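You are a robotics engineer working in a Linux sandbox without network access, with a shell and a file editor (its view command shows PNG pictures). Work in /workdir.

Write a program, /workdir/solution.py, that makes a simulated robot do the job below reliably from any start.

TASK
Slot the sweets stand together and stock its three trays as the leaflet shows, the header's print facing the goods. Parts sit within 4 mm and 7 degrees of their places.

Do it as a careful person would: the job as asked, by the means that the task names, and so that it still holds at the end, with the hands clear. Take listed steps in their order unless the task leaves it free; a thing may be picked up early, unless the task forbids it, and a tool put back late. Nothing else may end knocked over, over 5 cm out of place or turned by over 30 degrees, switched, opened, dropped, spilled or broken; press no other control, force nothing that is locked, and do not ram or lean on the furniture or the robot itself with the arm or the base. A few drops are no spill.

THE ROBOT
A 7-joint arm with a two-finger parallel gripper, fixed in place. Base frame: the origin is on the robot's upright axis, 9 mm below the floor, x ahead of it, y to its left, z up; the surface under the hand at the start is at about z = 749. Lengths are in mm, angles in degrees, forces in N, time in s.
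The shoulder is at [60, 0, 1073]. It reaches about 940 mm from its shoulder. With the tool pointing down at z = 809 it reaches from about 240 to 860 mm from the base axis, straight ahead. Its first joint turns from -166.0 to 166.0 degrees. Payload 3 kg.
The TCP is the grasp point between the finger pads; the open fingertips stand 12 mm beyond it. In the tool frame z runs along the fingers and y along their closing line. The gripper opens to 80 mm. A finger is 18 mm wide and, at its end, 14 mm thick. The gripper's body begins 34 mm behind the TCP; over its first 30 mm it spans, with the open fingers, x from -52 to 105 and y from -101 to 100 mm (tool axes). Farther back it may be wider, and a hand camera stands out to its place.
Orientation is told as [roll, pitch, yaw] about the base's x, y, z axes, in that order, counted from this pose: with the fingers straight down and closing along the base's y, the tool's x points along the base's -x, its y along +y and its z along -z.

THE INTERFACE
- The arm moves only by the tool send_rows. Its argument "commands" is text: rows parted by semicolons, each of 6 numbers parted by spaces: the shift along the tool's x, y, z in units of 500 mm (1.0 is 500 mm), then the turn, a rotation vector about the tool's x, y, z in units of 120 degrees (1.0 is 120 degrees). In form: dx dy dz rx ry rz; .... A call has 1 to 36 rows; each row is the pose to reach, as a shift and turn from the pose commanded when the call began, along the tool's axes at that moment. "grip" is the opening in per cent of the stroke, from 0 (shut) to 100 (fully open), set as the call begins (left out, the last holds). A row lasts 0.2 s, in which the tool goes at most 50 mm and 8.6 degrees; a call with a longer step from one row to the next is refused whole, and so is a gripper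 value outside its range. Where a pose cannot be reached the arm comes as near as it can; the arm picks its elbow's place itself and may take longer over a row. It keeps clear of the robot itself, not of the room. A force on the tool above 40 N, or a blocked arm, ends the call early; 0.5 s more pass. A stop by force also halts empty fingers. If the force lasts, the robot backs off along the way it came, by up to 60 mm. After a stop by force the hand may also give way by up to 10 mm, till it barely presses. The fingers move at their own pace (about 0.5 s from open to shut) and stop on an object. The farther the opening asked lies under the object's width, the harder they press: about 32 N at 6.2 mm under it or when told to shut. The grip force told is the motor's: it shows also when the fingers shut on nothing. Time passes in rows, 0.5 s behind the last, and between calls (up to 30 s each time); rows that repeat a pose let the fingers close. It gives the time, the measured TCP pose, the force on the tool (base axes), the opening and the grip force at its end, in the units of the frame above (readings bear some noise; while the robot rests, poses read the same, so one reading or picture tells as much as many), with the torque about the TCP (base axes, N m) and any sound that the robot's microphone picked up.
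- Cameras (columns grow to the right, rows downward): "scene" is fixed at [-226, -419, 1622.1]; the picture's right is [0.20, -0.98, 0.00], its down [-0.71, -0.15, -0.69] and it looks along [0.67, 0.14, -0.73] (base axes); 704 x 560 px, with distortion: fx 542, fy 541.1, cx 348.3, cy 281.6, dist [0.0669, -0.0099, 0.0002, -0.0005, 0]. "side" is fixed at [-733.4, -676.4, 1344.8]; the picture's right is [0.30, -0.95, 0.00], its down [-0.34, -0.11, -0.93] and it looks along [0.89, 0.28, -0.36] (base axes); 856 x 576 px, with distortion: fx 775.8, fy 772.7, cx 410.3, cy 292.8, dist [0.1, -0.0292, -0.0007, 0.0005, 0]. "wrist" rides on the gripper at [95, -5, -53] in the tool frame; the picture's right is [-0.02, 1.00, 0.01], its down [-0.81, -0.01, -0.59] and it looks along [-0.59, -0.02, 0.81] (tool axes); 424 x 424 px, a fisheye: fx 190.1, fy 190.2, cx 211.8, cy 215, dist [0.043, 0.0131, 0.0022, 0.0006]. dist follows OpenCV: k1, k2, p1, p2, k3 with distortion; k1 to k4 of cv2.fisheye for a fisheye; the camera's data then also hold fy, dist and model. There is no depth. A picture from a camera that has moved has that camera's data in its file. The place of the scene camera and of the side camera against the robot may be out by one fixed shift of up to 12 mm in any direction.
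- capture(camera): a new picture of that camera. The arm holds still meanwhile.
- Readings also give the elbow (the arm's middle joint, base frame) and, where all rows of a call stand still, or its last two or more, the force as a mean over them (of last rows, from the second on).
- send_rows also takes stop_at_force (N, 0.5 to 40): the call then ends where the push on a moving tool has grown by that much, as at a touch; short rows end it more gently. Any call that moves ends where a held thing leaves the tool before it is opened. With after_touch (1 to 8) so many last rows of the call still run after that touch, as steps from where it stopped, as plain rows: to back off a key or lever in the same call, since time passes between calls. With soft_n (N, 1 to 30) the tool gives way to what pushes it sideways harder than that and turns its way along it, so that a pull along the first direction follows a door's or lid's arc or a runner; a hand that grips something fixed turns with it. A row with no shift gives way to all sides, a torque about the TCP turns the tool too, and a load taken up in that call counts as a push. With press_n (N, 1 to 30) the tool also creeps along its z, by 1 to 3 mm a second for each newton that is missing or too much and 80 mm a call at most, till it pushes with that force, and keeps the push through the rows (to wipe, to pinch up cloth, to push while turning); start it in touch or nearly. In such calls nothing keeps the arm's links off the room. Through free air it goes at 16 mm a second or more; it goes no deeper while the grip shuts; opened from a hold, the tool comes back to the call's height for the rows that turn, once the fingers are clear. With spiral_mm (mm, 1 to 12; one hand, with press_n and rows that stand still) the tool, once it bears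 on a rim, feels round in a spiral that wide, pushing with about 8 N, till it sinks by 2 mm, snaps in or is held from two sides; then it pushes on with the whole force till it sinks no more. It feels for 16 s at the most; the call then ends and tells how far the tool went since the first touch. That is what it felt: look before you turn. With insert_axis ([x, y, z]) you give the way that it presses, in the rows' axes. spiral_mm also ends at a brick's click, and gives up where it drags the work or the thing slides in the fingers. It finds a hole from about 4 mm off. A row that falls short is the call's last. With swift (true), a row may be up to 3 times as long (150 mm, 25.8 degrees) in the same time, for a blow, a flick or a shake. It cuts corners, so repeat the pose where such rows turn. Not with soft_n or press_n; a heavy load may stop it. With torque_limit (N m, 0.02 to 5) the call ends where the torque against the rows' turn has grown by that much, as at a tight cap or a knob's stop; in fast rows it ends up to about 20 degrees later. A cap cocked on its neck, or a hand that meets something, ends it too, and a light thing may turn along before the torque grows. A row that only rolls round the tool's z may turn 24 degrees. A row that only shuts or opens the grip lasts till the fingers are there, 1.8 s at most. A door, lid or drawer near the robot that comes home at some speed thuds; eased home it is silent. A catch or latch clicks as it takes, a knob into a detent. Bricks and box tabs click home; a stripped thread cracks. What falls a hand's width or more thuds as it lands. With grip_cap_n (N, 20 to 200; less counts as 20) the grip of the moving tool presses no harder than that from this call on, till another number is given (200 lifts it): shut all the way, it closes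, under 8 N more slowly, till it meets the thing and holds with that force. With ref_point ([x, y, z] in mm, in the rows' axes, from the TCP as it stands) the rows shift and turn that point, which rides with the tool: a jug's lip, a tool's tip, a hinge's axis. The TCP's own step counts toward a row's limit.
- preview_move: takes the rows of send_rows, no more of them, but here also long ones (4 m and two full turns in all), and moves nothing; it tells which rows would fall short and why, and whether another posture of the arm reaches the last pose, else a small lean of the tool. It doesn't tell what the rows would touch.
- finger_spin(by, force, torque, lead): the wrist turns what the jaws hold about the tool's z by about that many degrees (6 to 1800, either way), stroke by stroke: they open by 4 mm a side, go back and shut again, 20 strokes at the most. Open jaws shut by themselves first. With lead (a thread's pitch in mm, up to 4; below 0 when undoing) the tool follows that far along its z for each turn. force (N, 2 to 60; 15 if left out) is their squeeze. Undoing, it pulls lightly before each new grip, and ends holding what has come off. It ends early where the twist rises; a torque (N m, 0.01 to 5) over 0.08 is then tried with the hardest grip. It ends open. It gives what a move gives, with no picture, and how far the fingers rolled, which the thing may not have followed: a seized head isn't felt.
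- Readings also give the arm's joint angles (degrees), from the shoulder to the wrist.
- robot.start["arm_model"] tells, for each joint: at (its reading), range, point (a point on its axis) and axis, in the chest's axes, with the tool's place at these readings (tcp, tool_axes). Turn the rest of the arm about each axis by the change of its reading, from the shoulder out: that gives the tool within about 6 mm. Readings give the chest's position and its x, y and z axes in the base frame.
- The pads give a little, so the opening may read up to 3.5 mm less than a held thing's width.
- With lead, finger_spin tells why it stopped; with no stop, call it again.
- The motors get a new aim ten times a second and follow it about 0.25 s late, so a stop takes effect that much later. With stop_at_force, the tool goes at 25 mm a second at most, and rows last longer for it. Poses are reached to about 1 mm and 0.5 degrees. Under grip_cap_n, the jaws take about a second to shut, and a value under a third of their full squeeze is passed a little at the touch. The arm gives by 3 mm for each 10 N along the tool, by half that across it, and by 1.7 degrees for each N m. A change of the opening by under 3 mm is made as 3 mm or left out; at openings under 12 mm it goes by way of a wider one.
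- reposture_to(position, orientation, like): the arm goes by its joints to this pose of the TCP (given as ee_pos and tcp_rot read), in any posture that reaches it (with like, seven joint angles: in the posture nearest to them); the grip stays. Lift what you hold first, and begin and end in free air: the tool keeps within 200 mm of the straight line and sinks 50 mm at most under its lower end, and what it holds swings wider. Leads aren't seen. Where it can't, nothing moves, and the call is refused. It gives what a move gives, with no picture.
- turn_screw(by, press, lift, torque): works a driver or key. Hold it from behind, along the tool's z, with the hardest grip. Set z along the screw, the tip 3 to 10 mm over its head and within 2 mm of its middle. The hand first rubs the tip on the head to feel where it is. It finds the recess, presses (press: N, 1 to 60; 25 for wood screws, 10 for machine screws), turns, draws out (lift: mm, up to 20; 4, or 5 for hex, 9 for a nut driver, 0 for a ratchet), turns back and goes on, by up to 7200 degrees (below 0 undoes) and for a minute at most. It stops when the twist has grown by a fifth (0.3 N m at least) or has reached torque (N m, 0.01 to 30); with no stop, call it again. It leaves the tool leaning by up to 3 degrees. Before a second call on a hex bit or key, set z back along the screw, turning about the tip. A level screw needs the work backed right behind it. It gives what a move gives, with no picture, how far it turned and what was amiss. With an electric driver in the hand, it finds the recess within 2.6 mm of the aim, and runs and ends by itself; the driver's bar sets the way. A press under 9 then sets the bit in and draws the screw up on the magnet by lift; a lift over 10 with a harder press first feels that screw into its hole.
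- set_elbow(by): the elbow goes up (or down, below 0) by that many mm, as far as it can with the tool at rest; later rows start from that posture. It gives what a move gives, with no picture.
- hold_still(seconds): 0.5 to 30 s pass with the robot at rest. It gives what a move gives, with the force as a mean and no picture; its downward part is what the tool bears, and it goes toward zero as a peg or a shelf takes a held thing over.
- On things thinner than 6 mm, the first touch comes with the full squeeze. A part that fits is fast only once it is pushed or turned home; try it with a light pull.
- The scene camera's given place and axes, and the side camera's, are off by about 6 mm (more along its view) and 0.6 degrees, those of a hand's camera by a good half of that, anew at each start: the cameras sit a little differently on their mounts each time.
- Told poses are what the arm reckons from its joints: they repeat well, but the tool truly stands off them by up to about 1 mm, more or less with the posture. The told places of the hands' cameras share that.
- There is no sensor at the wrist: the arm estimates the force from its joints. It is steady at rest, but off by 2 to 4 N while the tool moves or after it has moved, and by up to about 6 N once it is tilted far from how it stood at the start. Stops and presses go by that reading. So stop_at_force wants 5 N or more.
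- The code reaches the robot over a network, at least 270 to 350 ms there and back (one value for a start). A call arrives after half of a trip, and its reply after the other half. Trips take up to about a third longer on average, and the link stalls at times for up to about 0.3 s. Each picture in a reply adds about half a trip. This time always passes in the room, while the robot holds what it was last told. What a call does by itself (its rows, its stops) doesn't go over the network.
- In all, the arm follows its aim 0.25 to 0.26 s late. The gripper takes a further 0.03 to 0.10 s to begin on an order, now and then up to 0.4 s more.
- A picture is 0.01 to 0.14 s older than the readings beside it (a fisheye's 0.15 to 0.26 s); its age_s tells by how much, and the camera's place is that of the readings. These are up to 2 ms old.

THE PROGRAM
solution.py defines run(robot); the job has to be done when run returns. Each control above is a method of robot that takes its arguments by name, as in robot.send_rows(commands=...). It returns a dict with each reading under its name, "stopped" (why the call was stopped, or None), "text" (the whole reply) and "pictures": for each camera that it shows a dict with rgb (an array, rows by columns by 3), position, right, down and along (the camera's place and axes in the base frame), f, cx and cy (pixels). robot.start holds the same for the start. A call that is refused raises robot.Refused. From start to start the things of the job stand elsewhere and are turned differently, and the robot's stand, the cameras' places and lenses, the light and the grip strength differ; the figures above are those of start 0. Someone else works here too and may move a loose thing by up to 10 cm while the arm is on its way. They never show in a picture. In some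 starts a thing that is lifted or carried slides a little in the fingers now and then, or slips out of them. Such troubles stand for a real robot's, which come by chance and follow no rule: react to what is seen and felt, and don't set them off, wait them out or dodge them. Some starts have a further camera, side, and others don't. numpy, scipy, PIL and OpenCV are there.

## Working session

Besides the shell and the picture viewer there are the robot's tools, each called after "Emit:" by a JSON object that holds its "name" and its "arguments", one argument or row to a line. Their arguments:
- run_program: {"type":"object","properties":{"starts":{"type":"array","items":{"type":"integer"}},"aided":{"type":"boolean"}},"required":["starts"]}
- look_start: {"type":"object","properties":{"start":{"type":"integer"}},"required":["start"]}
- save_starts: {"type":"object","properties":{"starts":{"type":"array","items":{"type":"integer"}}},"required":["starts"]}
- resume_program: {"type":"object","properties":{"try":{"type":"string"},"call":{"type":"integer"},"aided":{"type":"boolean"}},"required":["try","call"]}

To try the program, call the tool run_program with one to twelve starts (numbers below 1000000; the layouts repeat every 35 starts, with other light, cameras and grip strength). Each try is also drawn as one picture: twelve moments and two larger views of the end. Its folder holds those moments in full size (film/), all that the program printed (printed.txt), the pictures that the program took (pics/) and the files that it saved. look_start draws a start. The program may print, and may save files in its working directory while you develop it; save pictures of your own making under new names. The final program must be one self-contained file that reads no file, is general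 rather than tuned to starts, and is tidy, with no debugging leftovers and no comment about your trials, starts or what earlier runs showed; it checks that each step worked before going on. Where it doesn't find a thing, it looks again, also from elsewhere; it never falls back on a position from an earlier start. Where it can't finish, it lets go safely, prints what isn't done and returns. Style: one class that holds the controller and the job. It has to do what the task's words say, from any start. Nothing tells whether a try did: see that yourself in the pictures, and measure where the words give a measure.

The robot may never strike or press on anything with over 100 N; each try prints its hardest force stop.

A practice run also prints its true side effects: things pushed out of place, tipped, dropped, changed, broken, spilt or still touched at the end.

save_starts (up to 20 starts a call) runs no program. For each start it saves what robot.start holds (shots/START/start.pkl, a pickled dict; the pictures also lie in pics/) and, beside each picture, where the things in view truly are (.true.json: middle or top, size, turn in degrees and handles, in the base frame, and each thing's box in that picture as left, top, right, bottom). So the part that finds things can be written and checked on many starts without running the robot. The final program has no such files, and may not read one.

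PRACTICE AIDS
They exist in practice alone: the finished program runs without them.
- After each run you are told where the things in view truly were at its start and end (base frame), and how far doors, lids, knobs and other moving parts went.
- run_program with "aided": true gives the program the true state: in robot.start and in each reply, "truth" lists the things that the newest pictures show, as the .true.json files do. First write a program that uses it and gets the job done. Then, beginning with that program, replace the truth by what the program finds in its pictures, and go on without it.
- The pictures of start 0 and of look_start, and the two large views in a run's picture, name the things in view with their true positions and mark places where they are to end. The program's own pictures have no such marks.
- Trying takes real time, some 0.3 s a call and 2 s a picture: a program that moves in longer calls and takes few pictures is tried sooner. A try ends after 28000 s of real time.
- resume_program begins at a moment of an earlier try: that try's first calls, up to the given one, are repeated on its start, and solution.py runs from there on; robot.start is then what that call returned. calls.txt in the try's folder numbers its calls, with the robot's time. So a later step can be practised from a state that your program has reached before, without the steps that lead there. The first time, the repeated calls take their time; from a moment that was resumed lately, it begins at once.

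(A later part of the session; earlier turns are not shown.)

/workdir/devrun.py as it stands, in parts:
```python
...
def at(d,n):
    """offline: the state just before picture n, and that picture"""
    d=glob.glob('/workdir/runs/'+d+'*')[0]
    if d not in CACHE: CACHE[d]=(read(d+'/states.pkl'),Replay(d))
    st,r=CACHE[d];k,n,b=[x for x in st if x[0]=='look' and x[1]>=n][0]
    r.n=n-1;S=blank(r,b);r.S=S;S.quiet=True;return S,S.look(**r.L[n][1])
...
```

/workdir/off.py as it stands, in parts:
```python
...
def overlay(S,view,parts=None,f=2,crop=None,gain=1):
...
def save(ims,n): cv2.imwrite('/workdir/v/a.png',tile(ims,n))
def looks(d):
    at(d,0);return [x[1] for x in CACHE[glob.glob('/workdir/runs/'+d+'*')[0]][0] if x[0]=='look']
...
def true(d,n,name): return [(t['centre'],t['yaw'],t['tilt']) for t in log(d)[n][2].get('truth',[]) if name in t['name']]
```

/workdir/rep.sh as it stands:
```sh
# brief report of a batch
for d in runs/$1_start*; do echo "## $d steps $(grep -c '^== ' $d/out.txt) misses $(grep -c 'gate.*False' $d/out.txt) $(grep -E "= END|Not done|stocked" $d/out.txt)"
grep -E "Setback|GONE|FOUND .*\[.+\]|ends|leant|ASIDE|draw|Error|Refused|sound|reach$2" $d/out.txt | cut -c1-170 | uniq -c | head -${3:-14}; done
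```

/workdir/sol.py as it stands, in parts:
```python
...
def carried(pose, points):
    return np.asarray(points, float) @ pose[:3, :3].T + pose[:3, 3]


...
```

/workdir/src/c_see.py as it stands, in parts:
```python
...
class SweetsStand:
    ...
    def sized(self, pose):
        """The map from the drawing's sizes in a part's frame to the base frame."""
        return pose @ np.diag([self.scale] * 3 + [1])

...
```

Emit:
{"name": "run_program", "arguments": {
  "starts": [210,213,218,219,185,186,187,188,189,190],
  "aided": true
}}

```text
start 210: the program ran to its end; ended at 1167 s after 512 calls; force stops 0; side effects: none; picture: runs/030_start210/film.png
truly, at the start (base frame, mm): side board middle [891.0, -168.0, 840.0], turned -77.0 degrees; side board middle [899.0, -201.0, 840.0], turned -77.0 degrees; white stand tray middle [807.0, -40.0, 759.0], turned -126.0 degrees; mint gum pack middle [413.0, -689.0, 778.0], turned -106.0 degrees; mint gum pack middle [173.0, -663.0, 778.0], turned 176.0 degrees; lemon drop pack middle [292.0, -704.0, 778.0], turned -169.0 degrees; cherry drop pack middle [793.0, -302.0, 778.0], turned 114.0 degrees; cherry drop pack middle [529.0, -549.0, 778.0], turned -72.0 degrees; black stand tray middle [689.0, 62.0, 759.0], turned -127.0 degrees; hazelnut tube middle [404.0, -411.0, 785.0], turned -151.0 degrees; peanut tube middle [206.0, -480.0, 785.0], turned -18.0 degrees; raisin tube middle [519.0, -124.0, 785.0], turned 129.0 degrees; peanut tube middle [343.0, -484.0, 785.0], turned 139.0 degrees; hazelnut tube middle [455.0, -488.0, 785.0], turned 47.0 degrees; brown stand tray middle [743.0, 12.0, 759.0], turned -131.0 degrees; rose delight pack middle [360.0, -607.0, 785.0], turned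 -113.0 degrees
truly, at the end (base frame, mm): side board middle [503.0, -334.0, 839.0], turned -135.0 degrees; side board middle [668.0, -170.0, 839.0], turned -135.0 degrees; white stand tray middle [541.0, -207.0, 788.0], turned -135.0 degrees; mint gum pack middle [572.0, -177.0, 811.0], turned 45.0 degrees; mint gum pack middle [602.0, -147.0, 811.0], turned -135.0 degrees; lemon drop pack middle [541.0, -206.0, 811.0], turned -134.0 degrees; cherry drop pack middle [511.0, -238.0, 811.0], turned 45.0 degrees; cherry drop pack middle [481.0, -268.0, 811.0], turned 45.0 degrees; black stand tray middle [576.0, -243.0, 816.0], turned -135.0 degrees; hazelnut tube middle [515.0, -303.0, 847.0], turned -96.0 degrees; peanut tube middle [545.0, -273.0, 847.0], turned -33.0 degrees; raisin tube middle [575.0, -243.0, 847.0], turned 63.0 degrees; peanut tube middle [606.0, -212.0, 847.0], turned 114.0 degrees; hazelnut tube middle [636.0, -181.0, 847.0], turned 72.0 degrees; brown stand tray middle [611.0, -278.0, 845.0], turned -135.0 degrees; rose delight pack middle [554.0, -334.0, 875.0], turned -135.0 degrees

start 213: the program ran to its end; ended at 1635 s after 665 calls; force stops 2, the hardest at 62 N; side effects: none; picture: runs/030_start213/film.png
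truly, at the start (base frame, mm): side board middle [673.0, -102.0, 827.0], turned -36.0 degrees; side board middle [700.0, -123.0, 827.0], turned -36.0 degrees; white stand tray middle [547.0, 31.0, 744.0], turned -117.0 degrees; mint gum pack middle [79.0, -543.0, 763.0], turned 128.0 degrees; mint gum pack middle [21.0, -620.0, 763.0], turned 11.0 degrees; lemon drop pack middle [253.0, -393.0, 763.0], turned 46.0 degrees; cherry drop pack middle [94.0, -446.0, 763.0], turned -38.0 degrees; cherry drop pack middle [97.0, -390.0, 763.0], turned -30.0 degrees; black stand tray middle [411.0, -26.0, 744.0], turned 49.0 degrees; hazelnut tube middle [203.0, -505.0, 771.0], turned 74.0 degrees; peanut tube middle [213.0, -317.0, 771.0], turned 168.0 degrees; raisin tube middle [217.0, -255.0, 771.0], turned -133.0 degrees; peanut tube middle [233.0, -606.0, 771.0], turned -154.0 degrees; hazelnut tube middle [151.0, -283.0, 771.0], turned -60.0 degrees; brown stand tray middle [636.0, -16.0, 744.0], turned -126.0 degrees; rose delight pack middle [140.0, -657.0, 770.0], turned -28.0 degrees
truly, at the end (base frame, mm): side board middle [374.0, -391.0, 826.0], turned 52.0 degrees; side board middle [525.0, -198.0, 826.0], turned 52.0 degrees; white stand tray middle [547.0, 31.0, 744.0], turned -118.0 degrees; mint gum pack middle [79.0, -543.0, 763.0], turned 128.0 degrees; mint gum pack middle [21.0, -620.0, 763.0], turned 11.0 degrees; lemon drop pack middle [253.0, -393.0, 763.0], turned 46.0 degrees; cherry drop pack middle [94.0, -446.0, 763.0], turned -38.0 degrees; cherry drop pack middle [97.0, -390.0, 763.0], turned -30.0 degrees; black stand tray middle [410.0, -26.0, 744.0], turned 49.0 degrees; hazelnut tube middle [203.0, -505.0, 771.0], turned 74.0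 degrees; peanut tube middle [213.0, -317.0, 771.0], turned 168.0 degrees; raisin tube middle [217.0, -255.0, 771.0], turned -133.0 degrees; peanut tube middle [233.0, -606.0, 771.0], turned -154.0 degrees; hazelnut tube middle [151.0, -283.0, 771.0], turned -60.0 degrees; brown stand tray middle [636.0, -16.0, 744.0], turned -126.0 degrees; rose delight pack middle [140.0, -657.0, 770.0], turned -28.0 degrees

start 218: the program ran to its end; ended at 1203 s after 539 calls; force stops 0; side effects: none; picture: runs/030_start218/film.png
truly, at the start (base frame, mm): side board middle [725.0, 313.0, 833.0], turned -31.0 degrees; side board middle [755.0, 295.0, 833.0], turned -31.0 degrees; white stand tray middle [421.0, 431.0, 748.0], turned -69.0 degrees; mint gum pack middle [682.0, -230.0, 768.0], turned -135.0 degrees; mint gum pack middle [592.0, -454.0, 768.0], turned 45.0 degrees; lemon drop pack middle [732.0, -64.0, 768.0], turned 133.0 degrees; cherry drop pack middle [489.0, -200.0, 768.0], turned -98.0 degrees; cherry drop pack middle [763.0, -10.0, 768.0], turned 140.0 degrees; black stand tray middle [322.0, 370.0, 748.0], turned -81.0 degrees; hazelnut tube middle [568.0, -140.0, 776.0], turned 168.0 degrees; peanut tube middle [561.0, -196.0, 776.0], turned 52.0 degrees; raisin tube middle [433.0, -301.0, 776.0], turned 80.0 degrees; peanut tube middle [527.0, -317.0, 776.0], turned -15.0 degrees; hazelnut tube middle [406.0, 138.0, 776.0], turned 178.0 degrees; brown stand tray middle [517.0, 408.0, 748.0], turned -62.0 degrees; rose delight pack middle [673.0, -145.0, 775.0], turned 176.0 degrees
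truly, at the end (base frame, mm): side board middle [575.0, -42.0, 832.0], turned -82.0 degrees; side board middle [543.0, 200.0, 832.0], turned -82.0 degrees; white stand tray middle [494.0, 71.0, 778.0], turned -82.0 degrees; mint gum pack middle [489.0, 116.0, 803.0], turned -82.0 degrees; mint gum pack middle [483.0, 159.0, 803.0], turned 98.0 degrees; lemon drop pack middle [494.0, 70.0, 803.0], turned -82.0 degrees; cherry drop pack middle [506.0, -19.0, 803.0], turned -82.0 degrees; cherry drop pack middle [501.0, 26.0, 803.0], turned 98.0 degrees; black stand tray middle [545.0, 77.0, 808.0], turned -82.0 degrees; hazelnut tube middle [557.0, -13.0, 841.0], turned 86.0 degrees; peanut tube middle [551.0, 32.0, 841.0], turned 69.0 degrees; raisin tube middle [545.0, 76.0, 841.0], turned 168.0 degrees; peanut tube middle [539.0, 122.0, 841.0], turned 92.0 degrees; hazelnut tube middle [532.0, 166.0, 841.0], turned 176.0 degrees; brown stand tray middle [597.0, 84.0, 838.0], turned -82.0 degrees; rose delight pack middle [586.0, 168.0, 870.0], turned 97.0 degrees

start 219: the program ran to its end; ended at 1308 s after 593 calls; force stops 0; side effects: none; picture: runs/030_start219/film.png
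truly, at the start (base frame, mm): side board middle [305.0, 758.0, 836.0], turned 44.0 degrees; side board middle [330.0, 783.0, 836.0], turned 44.0 degrees; white stand tray middle [210.0, 727.0, 751.0], turned 124.0 degrees; mint gum pack middle [491.0, 255.0, 771.0], turned -19.0 degrees; mint gum pack middle [564.0, 405.0, 771.0], turned -44.0 degrees; lemon drop pack middle [377.0, 175.0, 771.0], turned -140.0 degrees; cherry drop pack middle [509.0, 185.0, 771.0], turned -139.0 degrees; cherry drop pack middle [570.0, 184.0, 771.0], turned 8.0 degrees; black stand tray middle [31.0, 629.0, 751.0], turned 116.0 degrees; hazelnut tube middle [493.0, 67.0, 779.0], turned 180.0 degrees; peanut tube middle [303.0, 193.0, 779.0], turned -135.0 degrees; raisin tube middle [711.0, 186.0, 779.0], turned 155.0 degrees; peanut tube middle [592.0, 29.0, 779.0], turned -163.0 degrees; hazelnut tube middle [422.0, 142.0, 779.0], turned 8.0 degrees; brown stand tray middle [97.0, 669.0, 751.0], turned 115.0 degrees; rose delight pack middle [554.0, 119.0, 778.0], turned 42.0 degrees
truly, at the end (base frame, mm): side board middle [421.0, 343.0, 835.0], turned -67.0 degrees; side board middle [326.0, 567.0, 835.0], turned -67.0 degrees; white stand tray middle [313.0, 429.0, 781.0], turned 113.0 degrees; mint gum pack middle [296.0, 471.0, 806.0], turned -67.0 degrees; mint gum pack middle [279.0, 512.0, 806.0], turned -67.0 degrees; lemon drop pack middle [313.0, 429.0, 806.0], turned -67.0 degrees; cherry drop pack middle [331.0, 389.0, 806.0], turned -67.0 degrees; cherry drop pack middle [348.0, 346.0, 806.0], turned -67.0 degrees; black stand tray middle [360.0, 450.0, 811.0], turned 113.0 degrees; hazelnut tube middle [396.0, 367.0, 843.0], turned -157.0 degrees; peanut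 tube middle [378.0, 408.0, 843.0], turned -21.0 degrees; raisin tube middle [360.0, 450.0, 843.0], turned 148.0 degrees; peanut tube middle [343.0, 490.0, 843.0], turned -100.0 degrees; hazelnut tube middle [326.0, 532.0, 843.0], turned 51.0 degrees; brown stand tray middle [408.0, 470.0, 841.0], turned 113.0 degrees; rose delight pack middle [375.0, 547.0, 873.0], turned -67.0 degrees

start 185: the program ran to its end; ended at 1315 s after 554 calls; force stops 0; side effects: none; picture: runs/030_start185/film.png
truly, at the start (base frame, mm): side board middle [703.0, 552.0, 825.0], turned 12.0 degrees; side board middle [735.0, 559.0, 825.0], turned 12.0 degrees; white stand tray middle [410.0, 540.0, 747.0], turned -90.0 degrees; mint gum pack middle [560.0, -180.0, 765.0], turned 156.0 degrees; mint gum pack middle [731.0, -59.0, 765.0], turned -160.0 degrees; lemon drop pack middle [783.0, 126.0, 765.0], turned -91.0 degrees; cherry drop pack middle [636.0, -307.0, 765.0], turned 167.0 degrees; cherry drop pack middle [789.0, -101.0, 765.0], turned 105.0 degrees; black stand tray middle [306.0, 527.0, 747.0], turned -81.0 degrees; hazelnut tube middle [717.0, 334.0, 772.0], turned -175.0 degrees; peanut tube middle [756.0, -196.0, 772.0], turned 48.0 degrees; raisin tube middle [777.0, 61.0, 772.0], turned 1.0 degrees; peanut tube middle [600.0, -118.0, 772.0], turned 83.0 degrees; hazelnut tube middle [542.0, -42.0, 772.0], turned -134.0 degrees; brown stand tray middle [522.0, 586.0, 747.0], turned -81.0 degrees; rose delight pack middle [486.0, 22.0, 772.0], turned 117.0 degrees
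truly, at the end (base frame, mm): side board middle [567.0, 128.0, 824.0], turned -86.0 degrees; side board middle [551.0, 355.0, 824.0], turned -86.0 degrees; white stand tray middle [498.0, 237.0, 775.0], turned -86.0 degrees; mint gum pack middle [496.0, 280.0, 797.0], turned -86.0 degrees; mint gum pack middle [492.0, 321.0, 797.0], turned -86.0 degrees; lemon drop pack middle [498.0, 237.0, 797.0], turned -86.0 degrees; cherry drop pack middle [502.0, 196.0, 797.0], turned -86.0 degrees; cherry drop pack middle [505.0, 154.0, 797.0], turned -86.0 degrees; black stand tray middle [546.0, 240.0, 803.0], turned -86.0 degrees; hazelnut tube middle [552.0, 156.0, 833.0], turned 69.0 degrees; peanut tube middle [543.0, 282.0, 833.0], turned 92.0 degrees; raisin tube middle [546.0, 240.0, 833.0], turned 155.0 degrees; peanut tube middle [549.0, 199.0, 833.0], turned 79.0 degrees; hazelnut tube middle [541.0, 324.0, 833.0], turned -120.0 degrees; brown stand tray middle [595.0, 244.0, 830.0], turned -86.0 degrees; rose delight pack middle [600.0, 166.0, 860.0], turned -86.0 degrees

start 186: the program ran to its end; ended at 1211 s after 531 calls; force stops 0; side effects: none; picture: runs/030_start186/film.png
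truly, at the start (base frame, mm): side board middle [231.0, 793.0, 825.0], turned 46.0 degrees; side board middle [255.0, 818.0, 825.0], turned 46.0 degrees; white stand tray middle [34.0, 590.0, 742.0], turned -36.0 degrees; mint gum pack middle [533.0, 618.0, 761.0], turned 63.0 degrees; mint gum pack middle [811.0, 216.0, 761.0], turned 122.0 degrees; lemon drop pack middle [562.0, 398.0, 761.0], turned -105.0 degrees; cherry drop pack middle [558.0, 102.0, 761.0], turned 170.0 degrees; cherry drop pack middle [337.0, 370.0, 761.0], turned -89.0 degrees; black stand tray middle [141.0, 733.0, 742.0], turned -28.0 degrees; hazelnut tube middle [631.0, 240.0, 769.0], turned 87.0 degrees; peanut tube middle [724.0, 389.0, 769.0], turned -140.0 degrees; raisin tube middle [684.0, 125.0, 769.0], turned 166.0 degrees; peanut tube middle [765.0, 323.0, 769.0], turned -140.0 degrees; hazelnut tube middle [653.0, 73.0, 769.0], turned -85.0 degrees; brown stand tray middle [50.0, 688.0, 742.0], turned 147.0 degrees; rose delight pack middle [535.0, 273.0, 768.0], turned -144.0 degrees
truly, at the end (base frame, mm): side board middle [493.0, 453.0, 824.0], turned -41.0 degrees; side board middle [312.0, 611.0, 824.0], turned -41.0 degrees; white stand tray middle [359.0, 483.0, 771.0], turned -41.0 degrees; mint gum pack middle [292.0, 542.0, 795.0], turned 139.0 degrees; mint gum pack middle [327.0, 512.0, 795.0], turned -41.0 degrees; lemon drop pack middle [360.0, 481.0, 795.0], turned -41.0 degrees; cherry drop pack middle [393.0, 454.0, 795.0], turned -41.0 degrees; cherry drop pack middle [426.0, 425.0, 795.0], turned -41.0 degrees; black stand tray middle [393.0, 521.0, 801.0], turned -41.0 degrees; hazelnut tube middle [326.0, 580.0, 833.0], turned 136.0 degrees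; peanut tube middle [359.0, 551.0, 833.0], turned -80.0 degrees; raisin tube middle [393.0, 521.0, 833.0], turned -116.0 degrees; peanut tube middle [426.0, 492.0, 833.0], turned -72.0 degrees; hazelnut tube middle [460.0, 462.0, 833.0], turned 4.0 degrees; brown stand tray middle [427.0, 560.0, 830.0], turned 139.0 degrees; rose delight pack middle [364.0, 615.0, 862.0], turned 139.0 degrees

start 187: the program ran to its end; ended at 970 s after 362 calls; force stops 0; side effects: none; picture: runs/030_start187/film.png
truly, at the start (base frame, mm): side board middle [445.0, 588.0, 836.0], turned 23.0 degrees; side board middle [475.0, 601.0, 836.0], turned 23.0 degrees; white stand tray middle [124.0, 419.0, 756.0], turned -55.0 degrees; mint gum pack middle [653.0, 229.0, 775.0], turned 112.0 degrees; mint gum pack middle [527.0, 49.0, 775.0], turned 173.0 degrees; lemon drop pack middle [586.0, 166.0, 775.0], turned -154.0 degrees; cherry drop pack middle [686.0, 110.0, 775.0], turned 93.0 degrees; cherry drop pack middle [657.0, -26.0, 775.0], turned -47.0 degrees; black stand tray middle [211.0, 529.0, 756.0], turned -63.0 degrees; hazelnut tube middle [687.0, -110.0, 782.0], turned 38.0 degrees; peanut tube middle [637.0, 60.0, 782.0], turned -51.0 degrees; raisin tube middle [743.0, -61.0, 782.0], turned 140.0 degrees; peanut tube middle [635.0, 286.0, 782.0], turned -116.0 degrees; hazelnut tube middle [375.0, 75.0, 782.0], turned 72.0 degrees; brown stand tray middle [256.0, 602.0, 756.0], turned -62.0 degrees; rose delight pack middle [377.0, 138.0, 782.0], turned -146.0 degrees
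truly, at the end (base frame, mm): side board middle [359.0, 426.0, 835.0], turned 127.0 degrees; side board middle [497.0, 241.0, 835.0], turned 127.0 degrees; white stand tray middle [479.0, 370.0, 785.0], turned -53.0 degrees; mint gum pack middle [653.0, 229.0, 775.0], turned 112.0 degrees; mint gum pack middle [527.0, 49.0, 775.0], turned 173.0 degrees; lemon drop pack middle [586.0, 166.0, 775.0], turned -154.0 degrees; cherry drop pack middle [686.0, 110.0, 775.0], turned 93.0 degrees; cherry drop pack middle [657.0, -26.0, 775.0], turned -47.0 degrees; black stand tray middle [439.0, 341.0, 813.0], turned -53.0 degrees; hazelnut tube middle [687.0, -110.0, 782.0], turned 38.0 degrees; peanut tube middle [637.0, 60.0, 782.0], turned -51.0 degrees; raisin tube middle [743.0, -61.0, 782.0], turned 140.0 degrees; peanut tube middle [635.0, 286.0, 782.0], turned -116.0 degrees; hazelnut tube middle [375.0, 75.0, 782.0], turned 72.0 degrees; brown stand tray middle [400.0, 312.0, 841.0], turned -53.0 degrees; rose delight pack middle [377.0, 138.0, 782.0], turned -146.0 degrees

start 188: the program ran to its end; ended at 1107 s after 511 calls; force stops 0; side effects: none; picture: runs/030_start188/film.png
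truly, at the start (base frame, mm): side board middle [261.0, 674.0, 832.0], turned 47.0 degrees; side board middle [284.0, 698.0, 832.0], turned 47.0 degrees; white stand tray middle [209.0, 626.0, 753.0], turned -44.0 degrees; mint gum pack middle [748.0, 241.0, 771.0], turned -6.0 degrees; mint gum pack middle [520.0, -91.0, 771.0], turned -171.0 degrees; lemon drop pack middle [584.0, 70.0, 771.0], turned -161.0 degrees; cherry drop pack middle [554.0, 116.0, 771.0], turned 25.0 degrees; cherry drop pack middle [636.0, 246.0, 771.0], turned -143.0 degrees; black stand tray middle [73.0, 531.0, 753.0], turned -56.0 degrees; hazelnut tube middle [741.0, 80.0, 778.0], turned 109.0 degrees; peanut tube middle [382.0, 123.0, 778.0], turned -151.0 degrees; raisin tube middle [662.0, 70.0, 778.0], turned 93.0 degrees; peanut tube middle [752.0, 197.0, 778.0], turned -142.0 degrees; hazelnut tube middle [602.0, 355.0, 778.0], turned 33.0 degrees; brown stand tray middle [131.0, 574.0, 753.0], turned -58.0 degrees; rose delight pack middle [827.0, 109.0, 778.0], turned 172.0 degrees
truly, at the end (base frame, mm): side board middle [491.0, 377.0, 831.0], turned -6.0 degrees; side board middle [263.0, 401.0, 831.0], turned -6.0 degrees; white stand tray middle [371.0, 328.0, 781.0], turned 174.0 degrees; mint gum pack middle [329.0, 332.0, 804.0], turned -6.0 degrees; mint gum pack middle [286.0, 336.0, 804.0], turned -6.0 degrees; lemon drop pack middle [371.0, 328.0, 804.0], turned 174.0 degrees; cherry drop pack middle [455.0, 318.0, 804.0], turned -6.0 degrees; cherry drop pack middle [413.0, 322.0, 804.0], turned 174.0 degrees; black stand tray middle [375.0, 376.0, 809.0], turned 174.0 degrees; hazelnut tube middle [291.0, 385.0, 839.0], turned 162.0 degrees; peanut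 tube middle [417.0, 371.0, 839.0], turned 54.0 degrees; raisin tube middle [375.0, 376.0, 839.0], turned 146.0 degrees; peanut tube middle [333.0, 380.0, 839.0], turned -36.0 degrees; hazelnut tube middle [459.0, 367.0, 839.0], turned 128.0 degrees; brown stand tray middle [381.0, 425.0, 837.0], turned 174.0 degrees; rose delight pack middle [460.0, 417.0, 867.0], turned 174.0 degrees

start 189: the program ran to its end; ended at 1207 s after 526 calls; force stops 0; side effects: none; picture: runs/030_start189/film.png
truly, at the start (base frame, mm): side board middle [487.0, 563.0, 836.0], turned 34.0 degrees; side board middle [515.0, 582.0, 836.0], turned 34.0 degrees; white stand tray middle [216.0, 527.0, 754.0], turned -61.0 degrees; mint gum pack middle [663.0, 5.0, 773.0], turned -45.0 degrees; mint gum pack middle [715.0, -160.0, 773.0], turned -28.0 degrees; lemon drop pack middle [557.0, -155.0, 773.0], turned -123.0 degrees; cherry drop pack middle [340.0, 143.0, 773.0], turned 84.0 degrees; cherry drop pack middle [789.0, -115.0, 773.0], turned 68.0 degrees; black stand tray middle [126.0, 506.0, 754.0], turned -66.0 degrees; hazelnut tube middle [707.0, 175.0, 781.0], turned -76.0 degrees; peanut tube middle [722.0, -4.0, 781.0], turned 166.0 degrees; raisin tube middle [419.0, -7.0, 781.0], turned -99.0 degrees; peanut tube middle [487.0, 87.0, 781.0], turned 27.0 degrees; hazelnut tube middle [350.0, 218.0, 781.0], turned -149.0 degrees; brown stand tray middle [290.0, 583.0, 754.0], turned -70.0 degrees; rose delight pack middle [588.0, 17.0, 780.0], turned 56.0 degrees
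truly, at the end (base frame, mm): side board middle [500.0, 157.0, 835.0], turned -80.0 degrees; side board middle [461.0, 388.0, 835.0], turned -80.0 degrees; white stand tray middle [417.0, 262.0, 783.0], turned -80.0 degrees; mint gum pack middle [403.0, 348.0, 807.0], turned -80.0 degrees; mint gum pack middle [411.0, 305.0, 807.0], turned 100.0 degrees; lemon drop pack middle [418.0, 262.0, 807.0], turned -80.0 degrees; cherry drop pack middle [432.0, 176.0, 807.0], turned 100.0 degrees; cherry drop pack middle [425.0, 218.0, 807.0], turned 99.0 degrees; black stand tray middle [467.0, 270.0, 812.0], turned -80.0 degrees; hazelnut tube middle [481.0, 184.0, 844.0], turned 154.0 degrees; peanut tube middle [459.0, 312.0, 844.0], turned -144.0 degrees; raisin tube middle [467.0, 271.0, 844.0], turned 40.0 degrees; peanut tube middle [475.0, 227.0, 844.0], turned -123.0 degrees; hazelnut tube middle [452.0, 356.0, 844.0], turned -160.0 degrees; brown stand tray middle [517.0, 279.0, 841.0], turned -80.0 degrees; rose delight pack middle [504.0, 359.0, 872.0], turned -81.0 degrees

start 190: the program ran to its end; ended at 1199 s after 527 calls; force stops 0; side effects: none; picture: runs/030_start190/film.png
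truly, at the start (base frame, mm): side board middle [450.0, 706.0, 820.0], turned 17.0 degrees; side board middle [481.0, 715.0, 820.0], turned 17.0 degrees; white stand tray middle [239.0, 621.0, 742.0], turned 130.0 degrees; mint gum pack middle [599.0, -6.0, 760.0], turned -40.0 degrees; mint gum pack middle [646.0, 64.0, 760.0], turned -73.0 degrees; lemon drop pack middle [682.0, 445.0, 760.0], turned 135.0 degrees; cherry drop pack middle [750.0, 152.0, 760.0], turned 139.0 degrees; cherry drop pack middle [685.0, 11.0, 760.0], turned -152.0 degrees; black stand tray middle [328.0, 650.0, 742.0], turned -42.0 degrees; hazelnut tube middle [759.0, 226.0, 768.0], turned 21.0 degrees; peanut tube middle [786.0, 82.0, 768.0], turned -151.0 degrees; raisin tube middle [424.0, 218.0, 768.0], turned -102.0 degrees; peanut tube middle [514.0, 160.0, 768.0], turned -178.0 degrees; hazelnut tube middle [388.0, 291.0, 768.0], turned 37.0 degrees; brown stand tray middle [151.0, 583.0, 742.0], turned 132.0 degrees; rose delight pack middle [612.0, 500.0, 767.0], turned -49.0 degrees
truly, at the end (base frame, mm): side board middle [549.0, 299.0, 820.0], turned -61.0 degrees; side board middle [439.0, 497.0, 820.0], turned -61.0 degrees; white stand tray middle [441.0, 369.0, 770.0], turned 119.0 degrees; mint gum pack middle [421.0, 406.0, 793.0], turned 119.0 degrees; mint gum pack middle [400.0, 442.0, 793.0], turned -61.0 degrees; lemon drop pack middle [441.0, 368.0, 793.0], turned 119.0 degrees; cherry drop pack middle [481.0, 297.0, 793.0], turned -61.0 degrees; cherry drop pack middle [461.0, 333.0, 793.0], turned -61.0 degrees; black stand tray middle [483.0, 392.0, 798.0], turned -61.0 degrees; hazelnut tube middle [443.0, 466.0, 828.0], turned 40.0 degrees;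 peanut tube middle [462.0, 429.0, 828.0], turned -92.0 degrees; raisin tube middle [483.0, 393.0, 828.0], turned 36.0 degrees; peanut tube middle [503.0, 356.0, 828.0], turned 151.0 degrees; hazelnut tube middle [524.0, 320.0, 828.0], turned 67.0 degrees; brown stand tray middle [525.0, 415.0, 826.0], turned 119.0 degrees; rose delight pack middle [488.0, 483.0, 855.0], turned 119.0 degrees
```

```bash
cd /workdir; sh rep.sh 030 "" 9; grep -v "sits\|gate" runs/030_start213/out.txt | cut -c1-220 | head -40
```

```text
## runs/030_start185 steps 23 misses 6 The stand is built and stocked.
== END @554 t=1315 cpu=151
      1    draw [-29. -24.   0.   0.   0. -22.] 80
      1 Setback: the peanut tube slipped out
      1 FOUND True [('peanut tube', [601.8, -121.1, 736.7, 0.0, 0.0, 0.0])]
## runs/030_start186 steps 22 misses 1 The stand is built and stocked.
== END @531 t=1211 cpu=134
      1    draw [ 20. -32.   0.   0.   0.   0.] 63
      1 ASIDE mint pack True
      1    leant -2.9
## runs/030_start187 steps 10 misses 0 Not done: header, mint pack, mint pack, lemon pack, cherry pack, cherry pack, hazelnut tube, peanut tube, raisin tube, peanut tube, hazelnut tube, rose pack, pistachio pack, pistachio pack, rose pack
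== END @362 t=970 cpu=319
      1    ends [5.1 4.6]
      1 Setback: the header slipped out
      1 Setback: cannot find the header
      1 Setback: things have moved round the header
      1 GONE [('rack', [474.0, 601.0])] 264
      1 GONE [('header', [490.0, 361.0])] 268
      1 Setback: things have moved round the header
      1 GONE [('header', [490.0, 361.0])] 278
      1 Setback: cannot find the header
## runs/030_start188 steps 24 misses 1 The stand is built and stocked.
== END @511 t=1106 cpu=126
      1 Setback: the lemon pack slipped out
      1 FOUND True [('lemon pack', [583.3, 68.6, 742.2, 0.0, 0.0, 109.9])]
      1 Setback: the rose pack slipped out
      1 FOUND True [('rose pack', [821.6, 107.0, 742.2, 0.0, 0.0, 80.2])]
## runs/030_start189 steps 23 misses 3 The stand is built and stocked.
== END @526 t=1206 cpu=138
      1    leant -3.4
      1 Setback: the mint pack slipped out
      1 FOUND True [('mint pack', [709.5, -102.1, 744.9, 0.0, 0.0, 71.8])]
## runs/030_start190 steps 23 misses 3 The stand is built and stocked.
== END @527 t=1199 cpu=137
      1 ASIDE lemon pack True
      1 ASIDE rose pack True
      1 GONE [('black tray', [328.0, 650.0])] 162
      1 Setback: things have moved round the black tray
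      1 GONE [('black tray', [328.0, 650.0])] 172
      1 FOUND True [('black tray', [292.2, 721.6, 732.6, 0.0, 0.0, 47.8])]
## runs/030_start210 steps 22 misses 1 The stand is built and stocked.
== END @512 t=1167 cpu=130
      1    draw [-19.   5.   0.   0.   0. -22.] 53
      1 ASIDE cherry pack True
      1    ends [ 0.2 11.1]
## runs/030_start213 steps 10 misses 48 Not done: white tray, black tray, brown tray, header, mint pack, mint pack, lemon pack, cherry pack, cherry pack, hazelnut tube, peanut tube, raisin tube, peanut tube, hazelnut tube, rose pack, pistachio pack, pistachio pack, rose pack
== END @665 t=1635 cpu=626
      1 Setback: the side board does not sit right
      1    ends [ 0.4 11.8]
      1 Setback: the white tray does not go in
      1 GONE [('base', [442.0, -295.0]), ('pistachio pack', [557.0, -449.0]), ('pistachio pack', [272.0, -450.0])] 243
      1 GONE [('base', [442.0, -295.0]), ('rose pack', [572.0, -326.0]), ('lemon pack', [252.0, -393.0]), ('peanut tube', [212.0, -318.0]), ('black tray', [410.0, -26.0]), ('haze
      1 GONE [('base', [442.0, -295.0]), ('rack', [700.0, -123.0]), ('rose pack', [140.0, -658.0]), ('hazelnut tube', [203.0, -505.0]), ('mint pack', [79.0, -543.0]), ('mint pack
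      1 Setback: something is in the way of the white tray
      1 FOUND False [('brown tray', [635.3, -17.2, 733.2, 0.0, 0.0, 143.6]), ('black tray', [410.4, -26.4, 733.2, 0.0, 0.0, 139.5]), ('rose pack', [570.9, -324.9, 733.2, 0.0, 0.0
      1 GONE [('lemon pack', [261.0, -364.0]), ('pistachio pack', [320.0, -366.0]), ('hazelnut tube', [467.0, -312.0])] 353
## runs/030_start218 steps 23 misses 2 The stand is built and stocked.
== END @539 t=1203 cpu=134
      1 ASIDE lemon pack True
      1 ASIDE cherry pack True
      1    ends [4.1 3.3]
      1    leant 2.0
      1 ASIDE pistachio pack True
## runs/030_start219 steps 28 misses 0 The stand is built and stocked.
== END @593 t=1308 cpu=138
      1    draw [-12. -36.   0.   0.   0.   0.] 51
      1 ASIDE mint pack True
      1 GONE [('rose pack', [554.0, 119.0])] 248
      1 Setback: things have moved round the mint pack
      1 GONE [('rose pack', [554.0, 118.0])] 262
      1 Setback: things have moved round the mint pack
      1 GONE [('rose pack', [554.0, 118.0])] 276
      1 Setback: things have moved round the mint pack
      1 GONE [('rose pack', [554.0, 118.0])] 290
   sheet 0.88
   print -0.46 0.0
== surveyed @41 t=115 cpu=41
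   effort 28
== side board @41 t=115 cpu=45
   plan side board cost 12.7 open 12/10 rise 0.0 [76.3, 0.0, 170.4, 0.0, 0.0, 0.0] [688.0, -5.0, -164.0, -0.0, 0.0, 59.0]
   width 5.6 5.9 41.0
   off [-3.  -1.3  0.8 -0.4  0.6 -0.2] [0.8, 1.4, 0.4]
  !63 [0.9, -0.9, 0.8] ['stopped in row 13: F']
   press 2.6 [ 544.  -25. -283.   -0.    0.  167.] [1.2 0.2 8.9] [0.9, -0.9, 0.8]
Setback: the side board does not sit right
FOUND True []
== side board @82 t=208 cpu=53
   plan side board cost 7.6 open 18/10 rise 0.0 [19.8, 0.0, 83.2, 0.0, -20.0, 0.0] [466.0, -23.0, -249.0, 3.0, 16.0, 163.0]
   width 5.6 5.9 41.1
  !99 [-0.2, -0.2, 1.7] ['stopped in row 5: F']
   off [-0.9 -0.9  3.8 -0.4  0.2 -0.3] [-0.2, -0.2, 1.7]
   SLID 100 [-0.8, 0.0, -2.0, -0.0, 3.4, 0.1]
   ends [ 0.4 11.8]
   press 2.6 [ 556.  -26. -283.   -0.    0.  166.] [ 0.5 -0.5 -0.8] [-1.7, 0.4, 9.3]
== side board @114 t=278 cpu=58
   plan side board cost 10.6 open 18/10 rise 0.0 [19.8, 0.0, 83.2, 0.0, -20.0, 0.0] [629.0, -8.0, -252.0, 18.0, -10.0, 62.0]
   width 5.6 5.9 41.3
   off [0.3 0.  0.7 0.  0.  0. ] [0.5, -0.6, 1.1]
   press 8.9 [ 552.  -51. -285.   -0.    0.  191.] [ 0.6 -0.3  0.5] [-1.9, 1.1, 13.5]
== white tray @142 t=339 cpu=64
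   plan white tray cost 9.2 open 18/10 rise 0.0 [-0.0, -49.5, 15.0, 0.0, 0.0, -90.0] [514.0, 8.0, -325.0, -0.0, 0.0, 54.0]
   width 47.2 47.6 40.9
   SLID 158 [0.0, -0.1, -0.6, 0.1, -0.1, 0.2]
   SLID 164 [-0.0, -0.1, -0.0, 0.1, -2.6, 0.1]
  !176 [0.1, 0.6, 0.9] ['stopped in row 8: F']
  !179 [-1.1, 1.8, 1.4] ['stopped in row 7: F']
  !182 [1.9, 1.3, 0.5] ['stopped in row 8: F']
  !185 [0.4, 1.2, -0.4] ['stopped in row 8: F']
  !188 [0.5, -0.1, 2.6] ['stopped in row 8: F']
  !191 [1.2, 0.0, 1.5] ['stopped in row 7: F']
  !194 [0.1, 0.0, 2.7] ['stopped in row 9: F']
  !197 [-0.5, 0.5, 1.6] ['stopped in row 8: F']
  !200 [-0.3, 1.3, 2.4] ['stopped in row 8: F']
  !203 [-1.8, -0.3, 1.7] ['stopped in row 10: F']
```

```bash
cd /workdir && sed -n 5,52p runs/030_start213/out.txt | grep "sits\|gate\|fit" | cut -c1-160; echo ...; grep -v "sits\|gate\|: F'" runs/030_start213/out.txt | sed -n 28,50p | cut -c1-260; echo; grep -v "sits\|gate" runs/030_start187/out.txt | sed -n 26,50p | cut -c1-220
```

```text
   gate [0 0] [0. 0.] True [-1.5 -1.3 -4.6] 5.1
   sits side board [0.65 0.93] [-0.7  0.3  4.3] [2.  3.4]
   gate [0 0] [0. 0.] True [-0.6 -0.4 -4.8] 6.4
   sits side board [0.97 0.73] [-0.5 -0.1 -0. ] [ 1.2 -0. ]
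   gate [0 0] [0. 0.] True [-0.2 -0.3 -6.1] 2.5
   sits side board [1.01 0.86] [-0.5 -0.2 -0. ] [ 1.4 -0. ]
   sits side board [0.98 0.84] [-0.3 -0.4  0. ] [ 0.1 -0. ]
   gate [122   0] [0. 0.] False [-1.1  0.  -1. ] 7.8
   gate [122   0] [0. 0.] False [-0.2  0.4 -1. ] 5.3
   gate [122   0] [-0.4  0.5] False [-1.2  0.4 -0.8] 8.0
   gate [122   0] [ 0.1 -1.1] True [-0.3 -1.1 -5.5] -1.0
   gate [-122    0] [0. 0.] False [ 0.1 -0.1 -1. ] 2.2
   gate [-122    0] [0. 0.] False [-0.7  0.1 -0.8] 4.8
   gate [-122    0] [-0.4  0.5] False [-0.6  0.7 -0.5] stop
   gate [-122    0] [ 0.1 -1.1] False [-0.3 -1.  -0.1] stop
   gate [-122    0] [0.5 1.1] False [ 0.7  1.3 -0.3] stop
   gate [-122    0] [-1.  -0.3] False [-0.9 -0.2 -0.1] stop
...
   SLID 164 [-0.0, -0.1, -0.0, 0.1, -2.6, 0.1]
Setback: the white tray does not go in
GONE [('base', [442.0, -295.0]), ('pistachio pack', [557.0, -449.0]), ('pistachio pack', [272.0, -450.0])] 243
FOUND False []
GONE [('base', [442.0, -295.0]), ('rose pack', [572.0, -326.0]), ('lemon pack', [252.0, -393.0]), ('peanut tube', [212.0, -318.0]), ('black tray', [410.0, -26.0]), ('hazelnut tube', [151.0, -284.0]), ('cherry pack', [94.0, -446.0]), ('brown tray', [636.0, -17.
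FOUND False []
GONE [('base', [442.0, -295.0]), ('rack', [700.0, -123.0]), ('rose pack', [140.0, -658.0]), ('hazelnut tube', [203.0, -505.0]), ('mint pack', [79.0, -543.0]), ('mint pack', [22.0, -620.0]), ('peanut tube', [233.0, -606.0])] 279
FOUND False []
== white tray @285 t=661 cpu=188
   plan white tray cost 4.3 open 18/10 rise 0.0 [0.0, 0.0, 15.0, 0.0, 0.0, -90.0] [487.0, 4.0, -325.0, -0.0, 0.0, 59.0]
Setback: something is in the way of the white tray
   top 0.71 0.62 18
   top 0.45 0.46 24
UNWIND [-127.4, -4.6, 77.8, 137.2, -20.9, 48.7, 103.6]
   top 0.34 0.33 522
FOUND False [('brown tray', [635.3, -17.2, 733.2, 0.0, 0.0, 143.6]), ('black tray', [410.4, -26.4, 733.2, 0.0, 0.0, 139.5]), ('rose pack', [570.9, -324.9, 733.2, 0.0, 0.0, 148.0]), ('lemon pack', [261.2, -364.3, 802.8, 89.7, 1.8, 148.2]), ('pistachio pack', [3
GONE [('lemon pack', [261.0, -364.0]), ('pistachio pack', [320.0, -366.0]), ('hazelnut tube', [467.0, -312.0])] 353
FOUND False [('rose pack', [140.0, -657.2, 733.2, 0.0, 0.0, 61.2]), ('pistachio pack', [556.2, -448.2, 733.2, 0.0, 0.0, 84.9]), ('hazelnut tube', [202.3, -505.2, 733.2, 0.0, 0.0, -0.0]), ('mint pack', [78.5, -543.2, 733.2, 0.0, 0.0, 38.3]), ('pistachio pack', 
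FOUND True [('hazelnut tube', [150.9, -283.6, 733.2, 0.0, 0.0, -0.0])]
== white tray @371 t=858 cpu=229
   plan white tray cost 9.2 open 18/10 rise 0.0 [-0.0, -49.5, 15.0, 0.0, 0.0, -90.0] [514.0, 8.0, -325.0, -0.0, 0.0, 54.0]
   width 47.2 47.6 41.3
   SLID 398 [0.0, -0.2, -0.7, 0.0, -2.1, -0.0]

== brown tray @159 t=375 cpu=63
   plan brown tray cost 6.5 open 18/10 rise 0.0 [0.0, 23.5, 15.0, 0.0, 0.0, 90.0] [649.0, 74.0, -311.0, -0.0, 0.0, 44.0]
   width 45.0 45.2 24.6
   off [-1.3  0.3  0.9  1.   0.  -0.1] [-1.0, -1.5, 0.0]
== header @186 t=429 cpu=70
   plan header cost 3.9 open 18/10 rise 0.0 [0.0, -28.2, 85.6, 0.0, 0.0, -90.0] [773.0, 56.0, -236.0, -0.0, 0.0, 57.0]
   width 3.9 3.8 24.8
  !194 [-0.8, 0.1, -2.1] ['stopped in row 4: the held thing left the tool']
Setback: the header slipped out
   slotted []
FOUND True []
   slotted []
FOUND True []
   slotted []
FOUND True []
Setback: cannot find the header
   slotted [np.float64(0.61), np.float64(0.59)]
   print -0.02 0.0
FOUND True []
== header @250 t=626 cpu=174
   plan header cost 5.4 open 18/10 rise 0.0 [0.0, 0.0, 85.6, 0.0, 0.0, -90.0] [759.0, 54.0, -217.0, -3.0, 7.0, 59.0]
Setback: things have moved round the header
GONE [('rack', [474.0, 601.0])] 264
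FOUND True []
== header @264 t=667 cpu=179
```

```bash
cd /workdir && python3 - <<'E'
from off import *
ims=[]
d='030_start213';print(looks(d)[13:70])
for n in (139,142,158,164,236,243):
    S,v=at(d,n);ims.append(overlay(S,v,f=1,gain=1.2));print(v.n,true(d,v.n,'board'),[carried(S.sized(p.pose),[0,0,90]).round(1) for p in S.parts if p.shape is BOARD])
d='030_start187'
for n in (190,193,196):
    S,v=at(d,n);ims.append(overlay(S,v,f=1,gain=1.2))
d='030_start219'
for n in (248,252,258):
    S,v=at(d,n);ims.append(overlay(S,v,f=1,gain=1.2))
save(ims,3)
E
```

```text
[46, 52, 55, 67, 70, 75, 79, 82, 87, 93, 96, 100, 111, 114, 118, 124, 127, 139, 142, 146, 148, 155, 158, 161, 164, 167, 169, 172, 175, 178, 181, 184, 187, 190, 193, 196, 199, 202, 205, 208, 211, 214, 217, 220, 223, 226, 229, 232, 237, 240, 243, 246, 249, 252, 255, 258, 261]
139 [([357.0, -385.0, 826.0], 50.0, 0), ([515.0, -199.0, 826.0], 50.0, 2)] [array([ 515.3, -199.5,  826. ]), array([ 357.4, -384.8,  826. ])]
142 [([357.0, -385.0, 826.0], 50.0, 0), ([515.0, -199.0, 826.0], 50.0, 2)] [array([ 515.3, -199.5,  826. ]), array([ 357.4, -384.8,  826. ])]
158 [([357.0, -385.0, 826.0], 50.0, 0), ([515.0, -199.0, 826.0], 50.0, 2)] [array([ 515.9, -201.3,  826.5]), array([ 356.4, -385.4,  826.6])]
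164 [([357.0, -385.0, 826.0], 50.0, 0), ([515.0, -199.0, 826.0], 50.0, 2)] [array([ 515.6, -201.9,  826.5]), array([ 355.7, -385.6,  826.5])]
237 [([364.0, -391.0, 826.0], 51.0, 2), ([520.0, -200.0, 826.0], 51.0, 1)] [array([ 521.2, -200.9,  826.7]), array([ 365.2, -387.9,  826.8])]
243 [([364.0, -391.0, 826.0], 51.0, 2), ([520.0, -200.0, 826.0], 51.0, 1)] [array([ 521.2, -200.9,  826.7]), array([ 365.2, -387.9,  826.8])]
```

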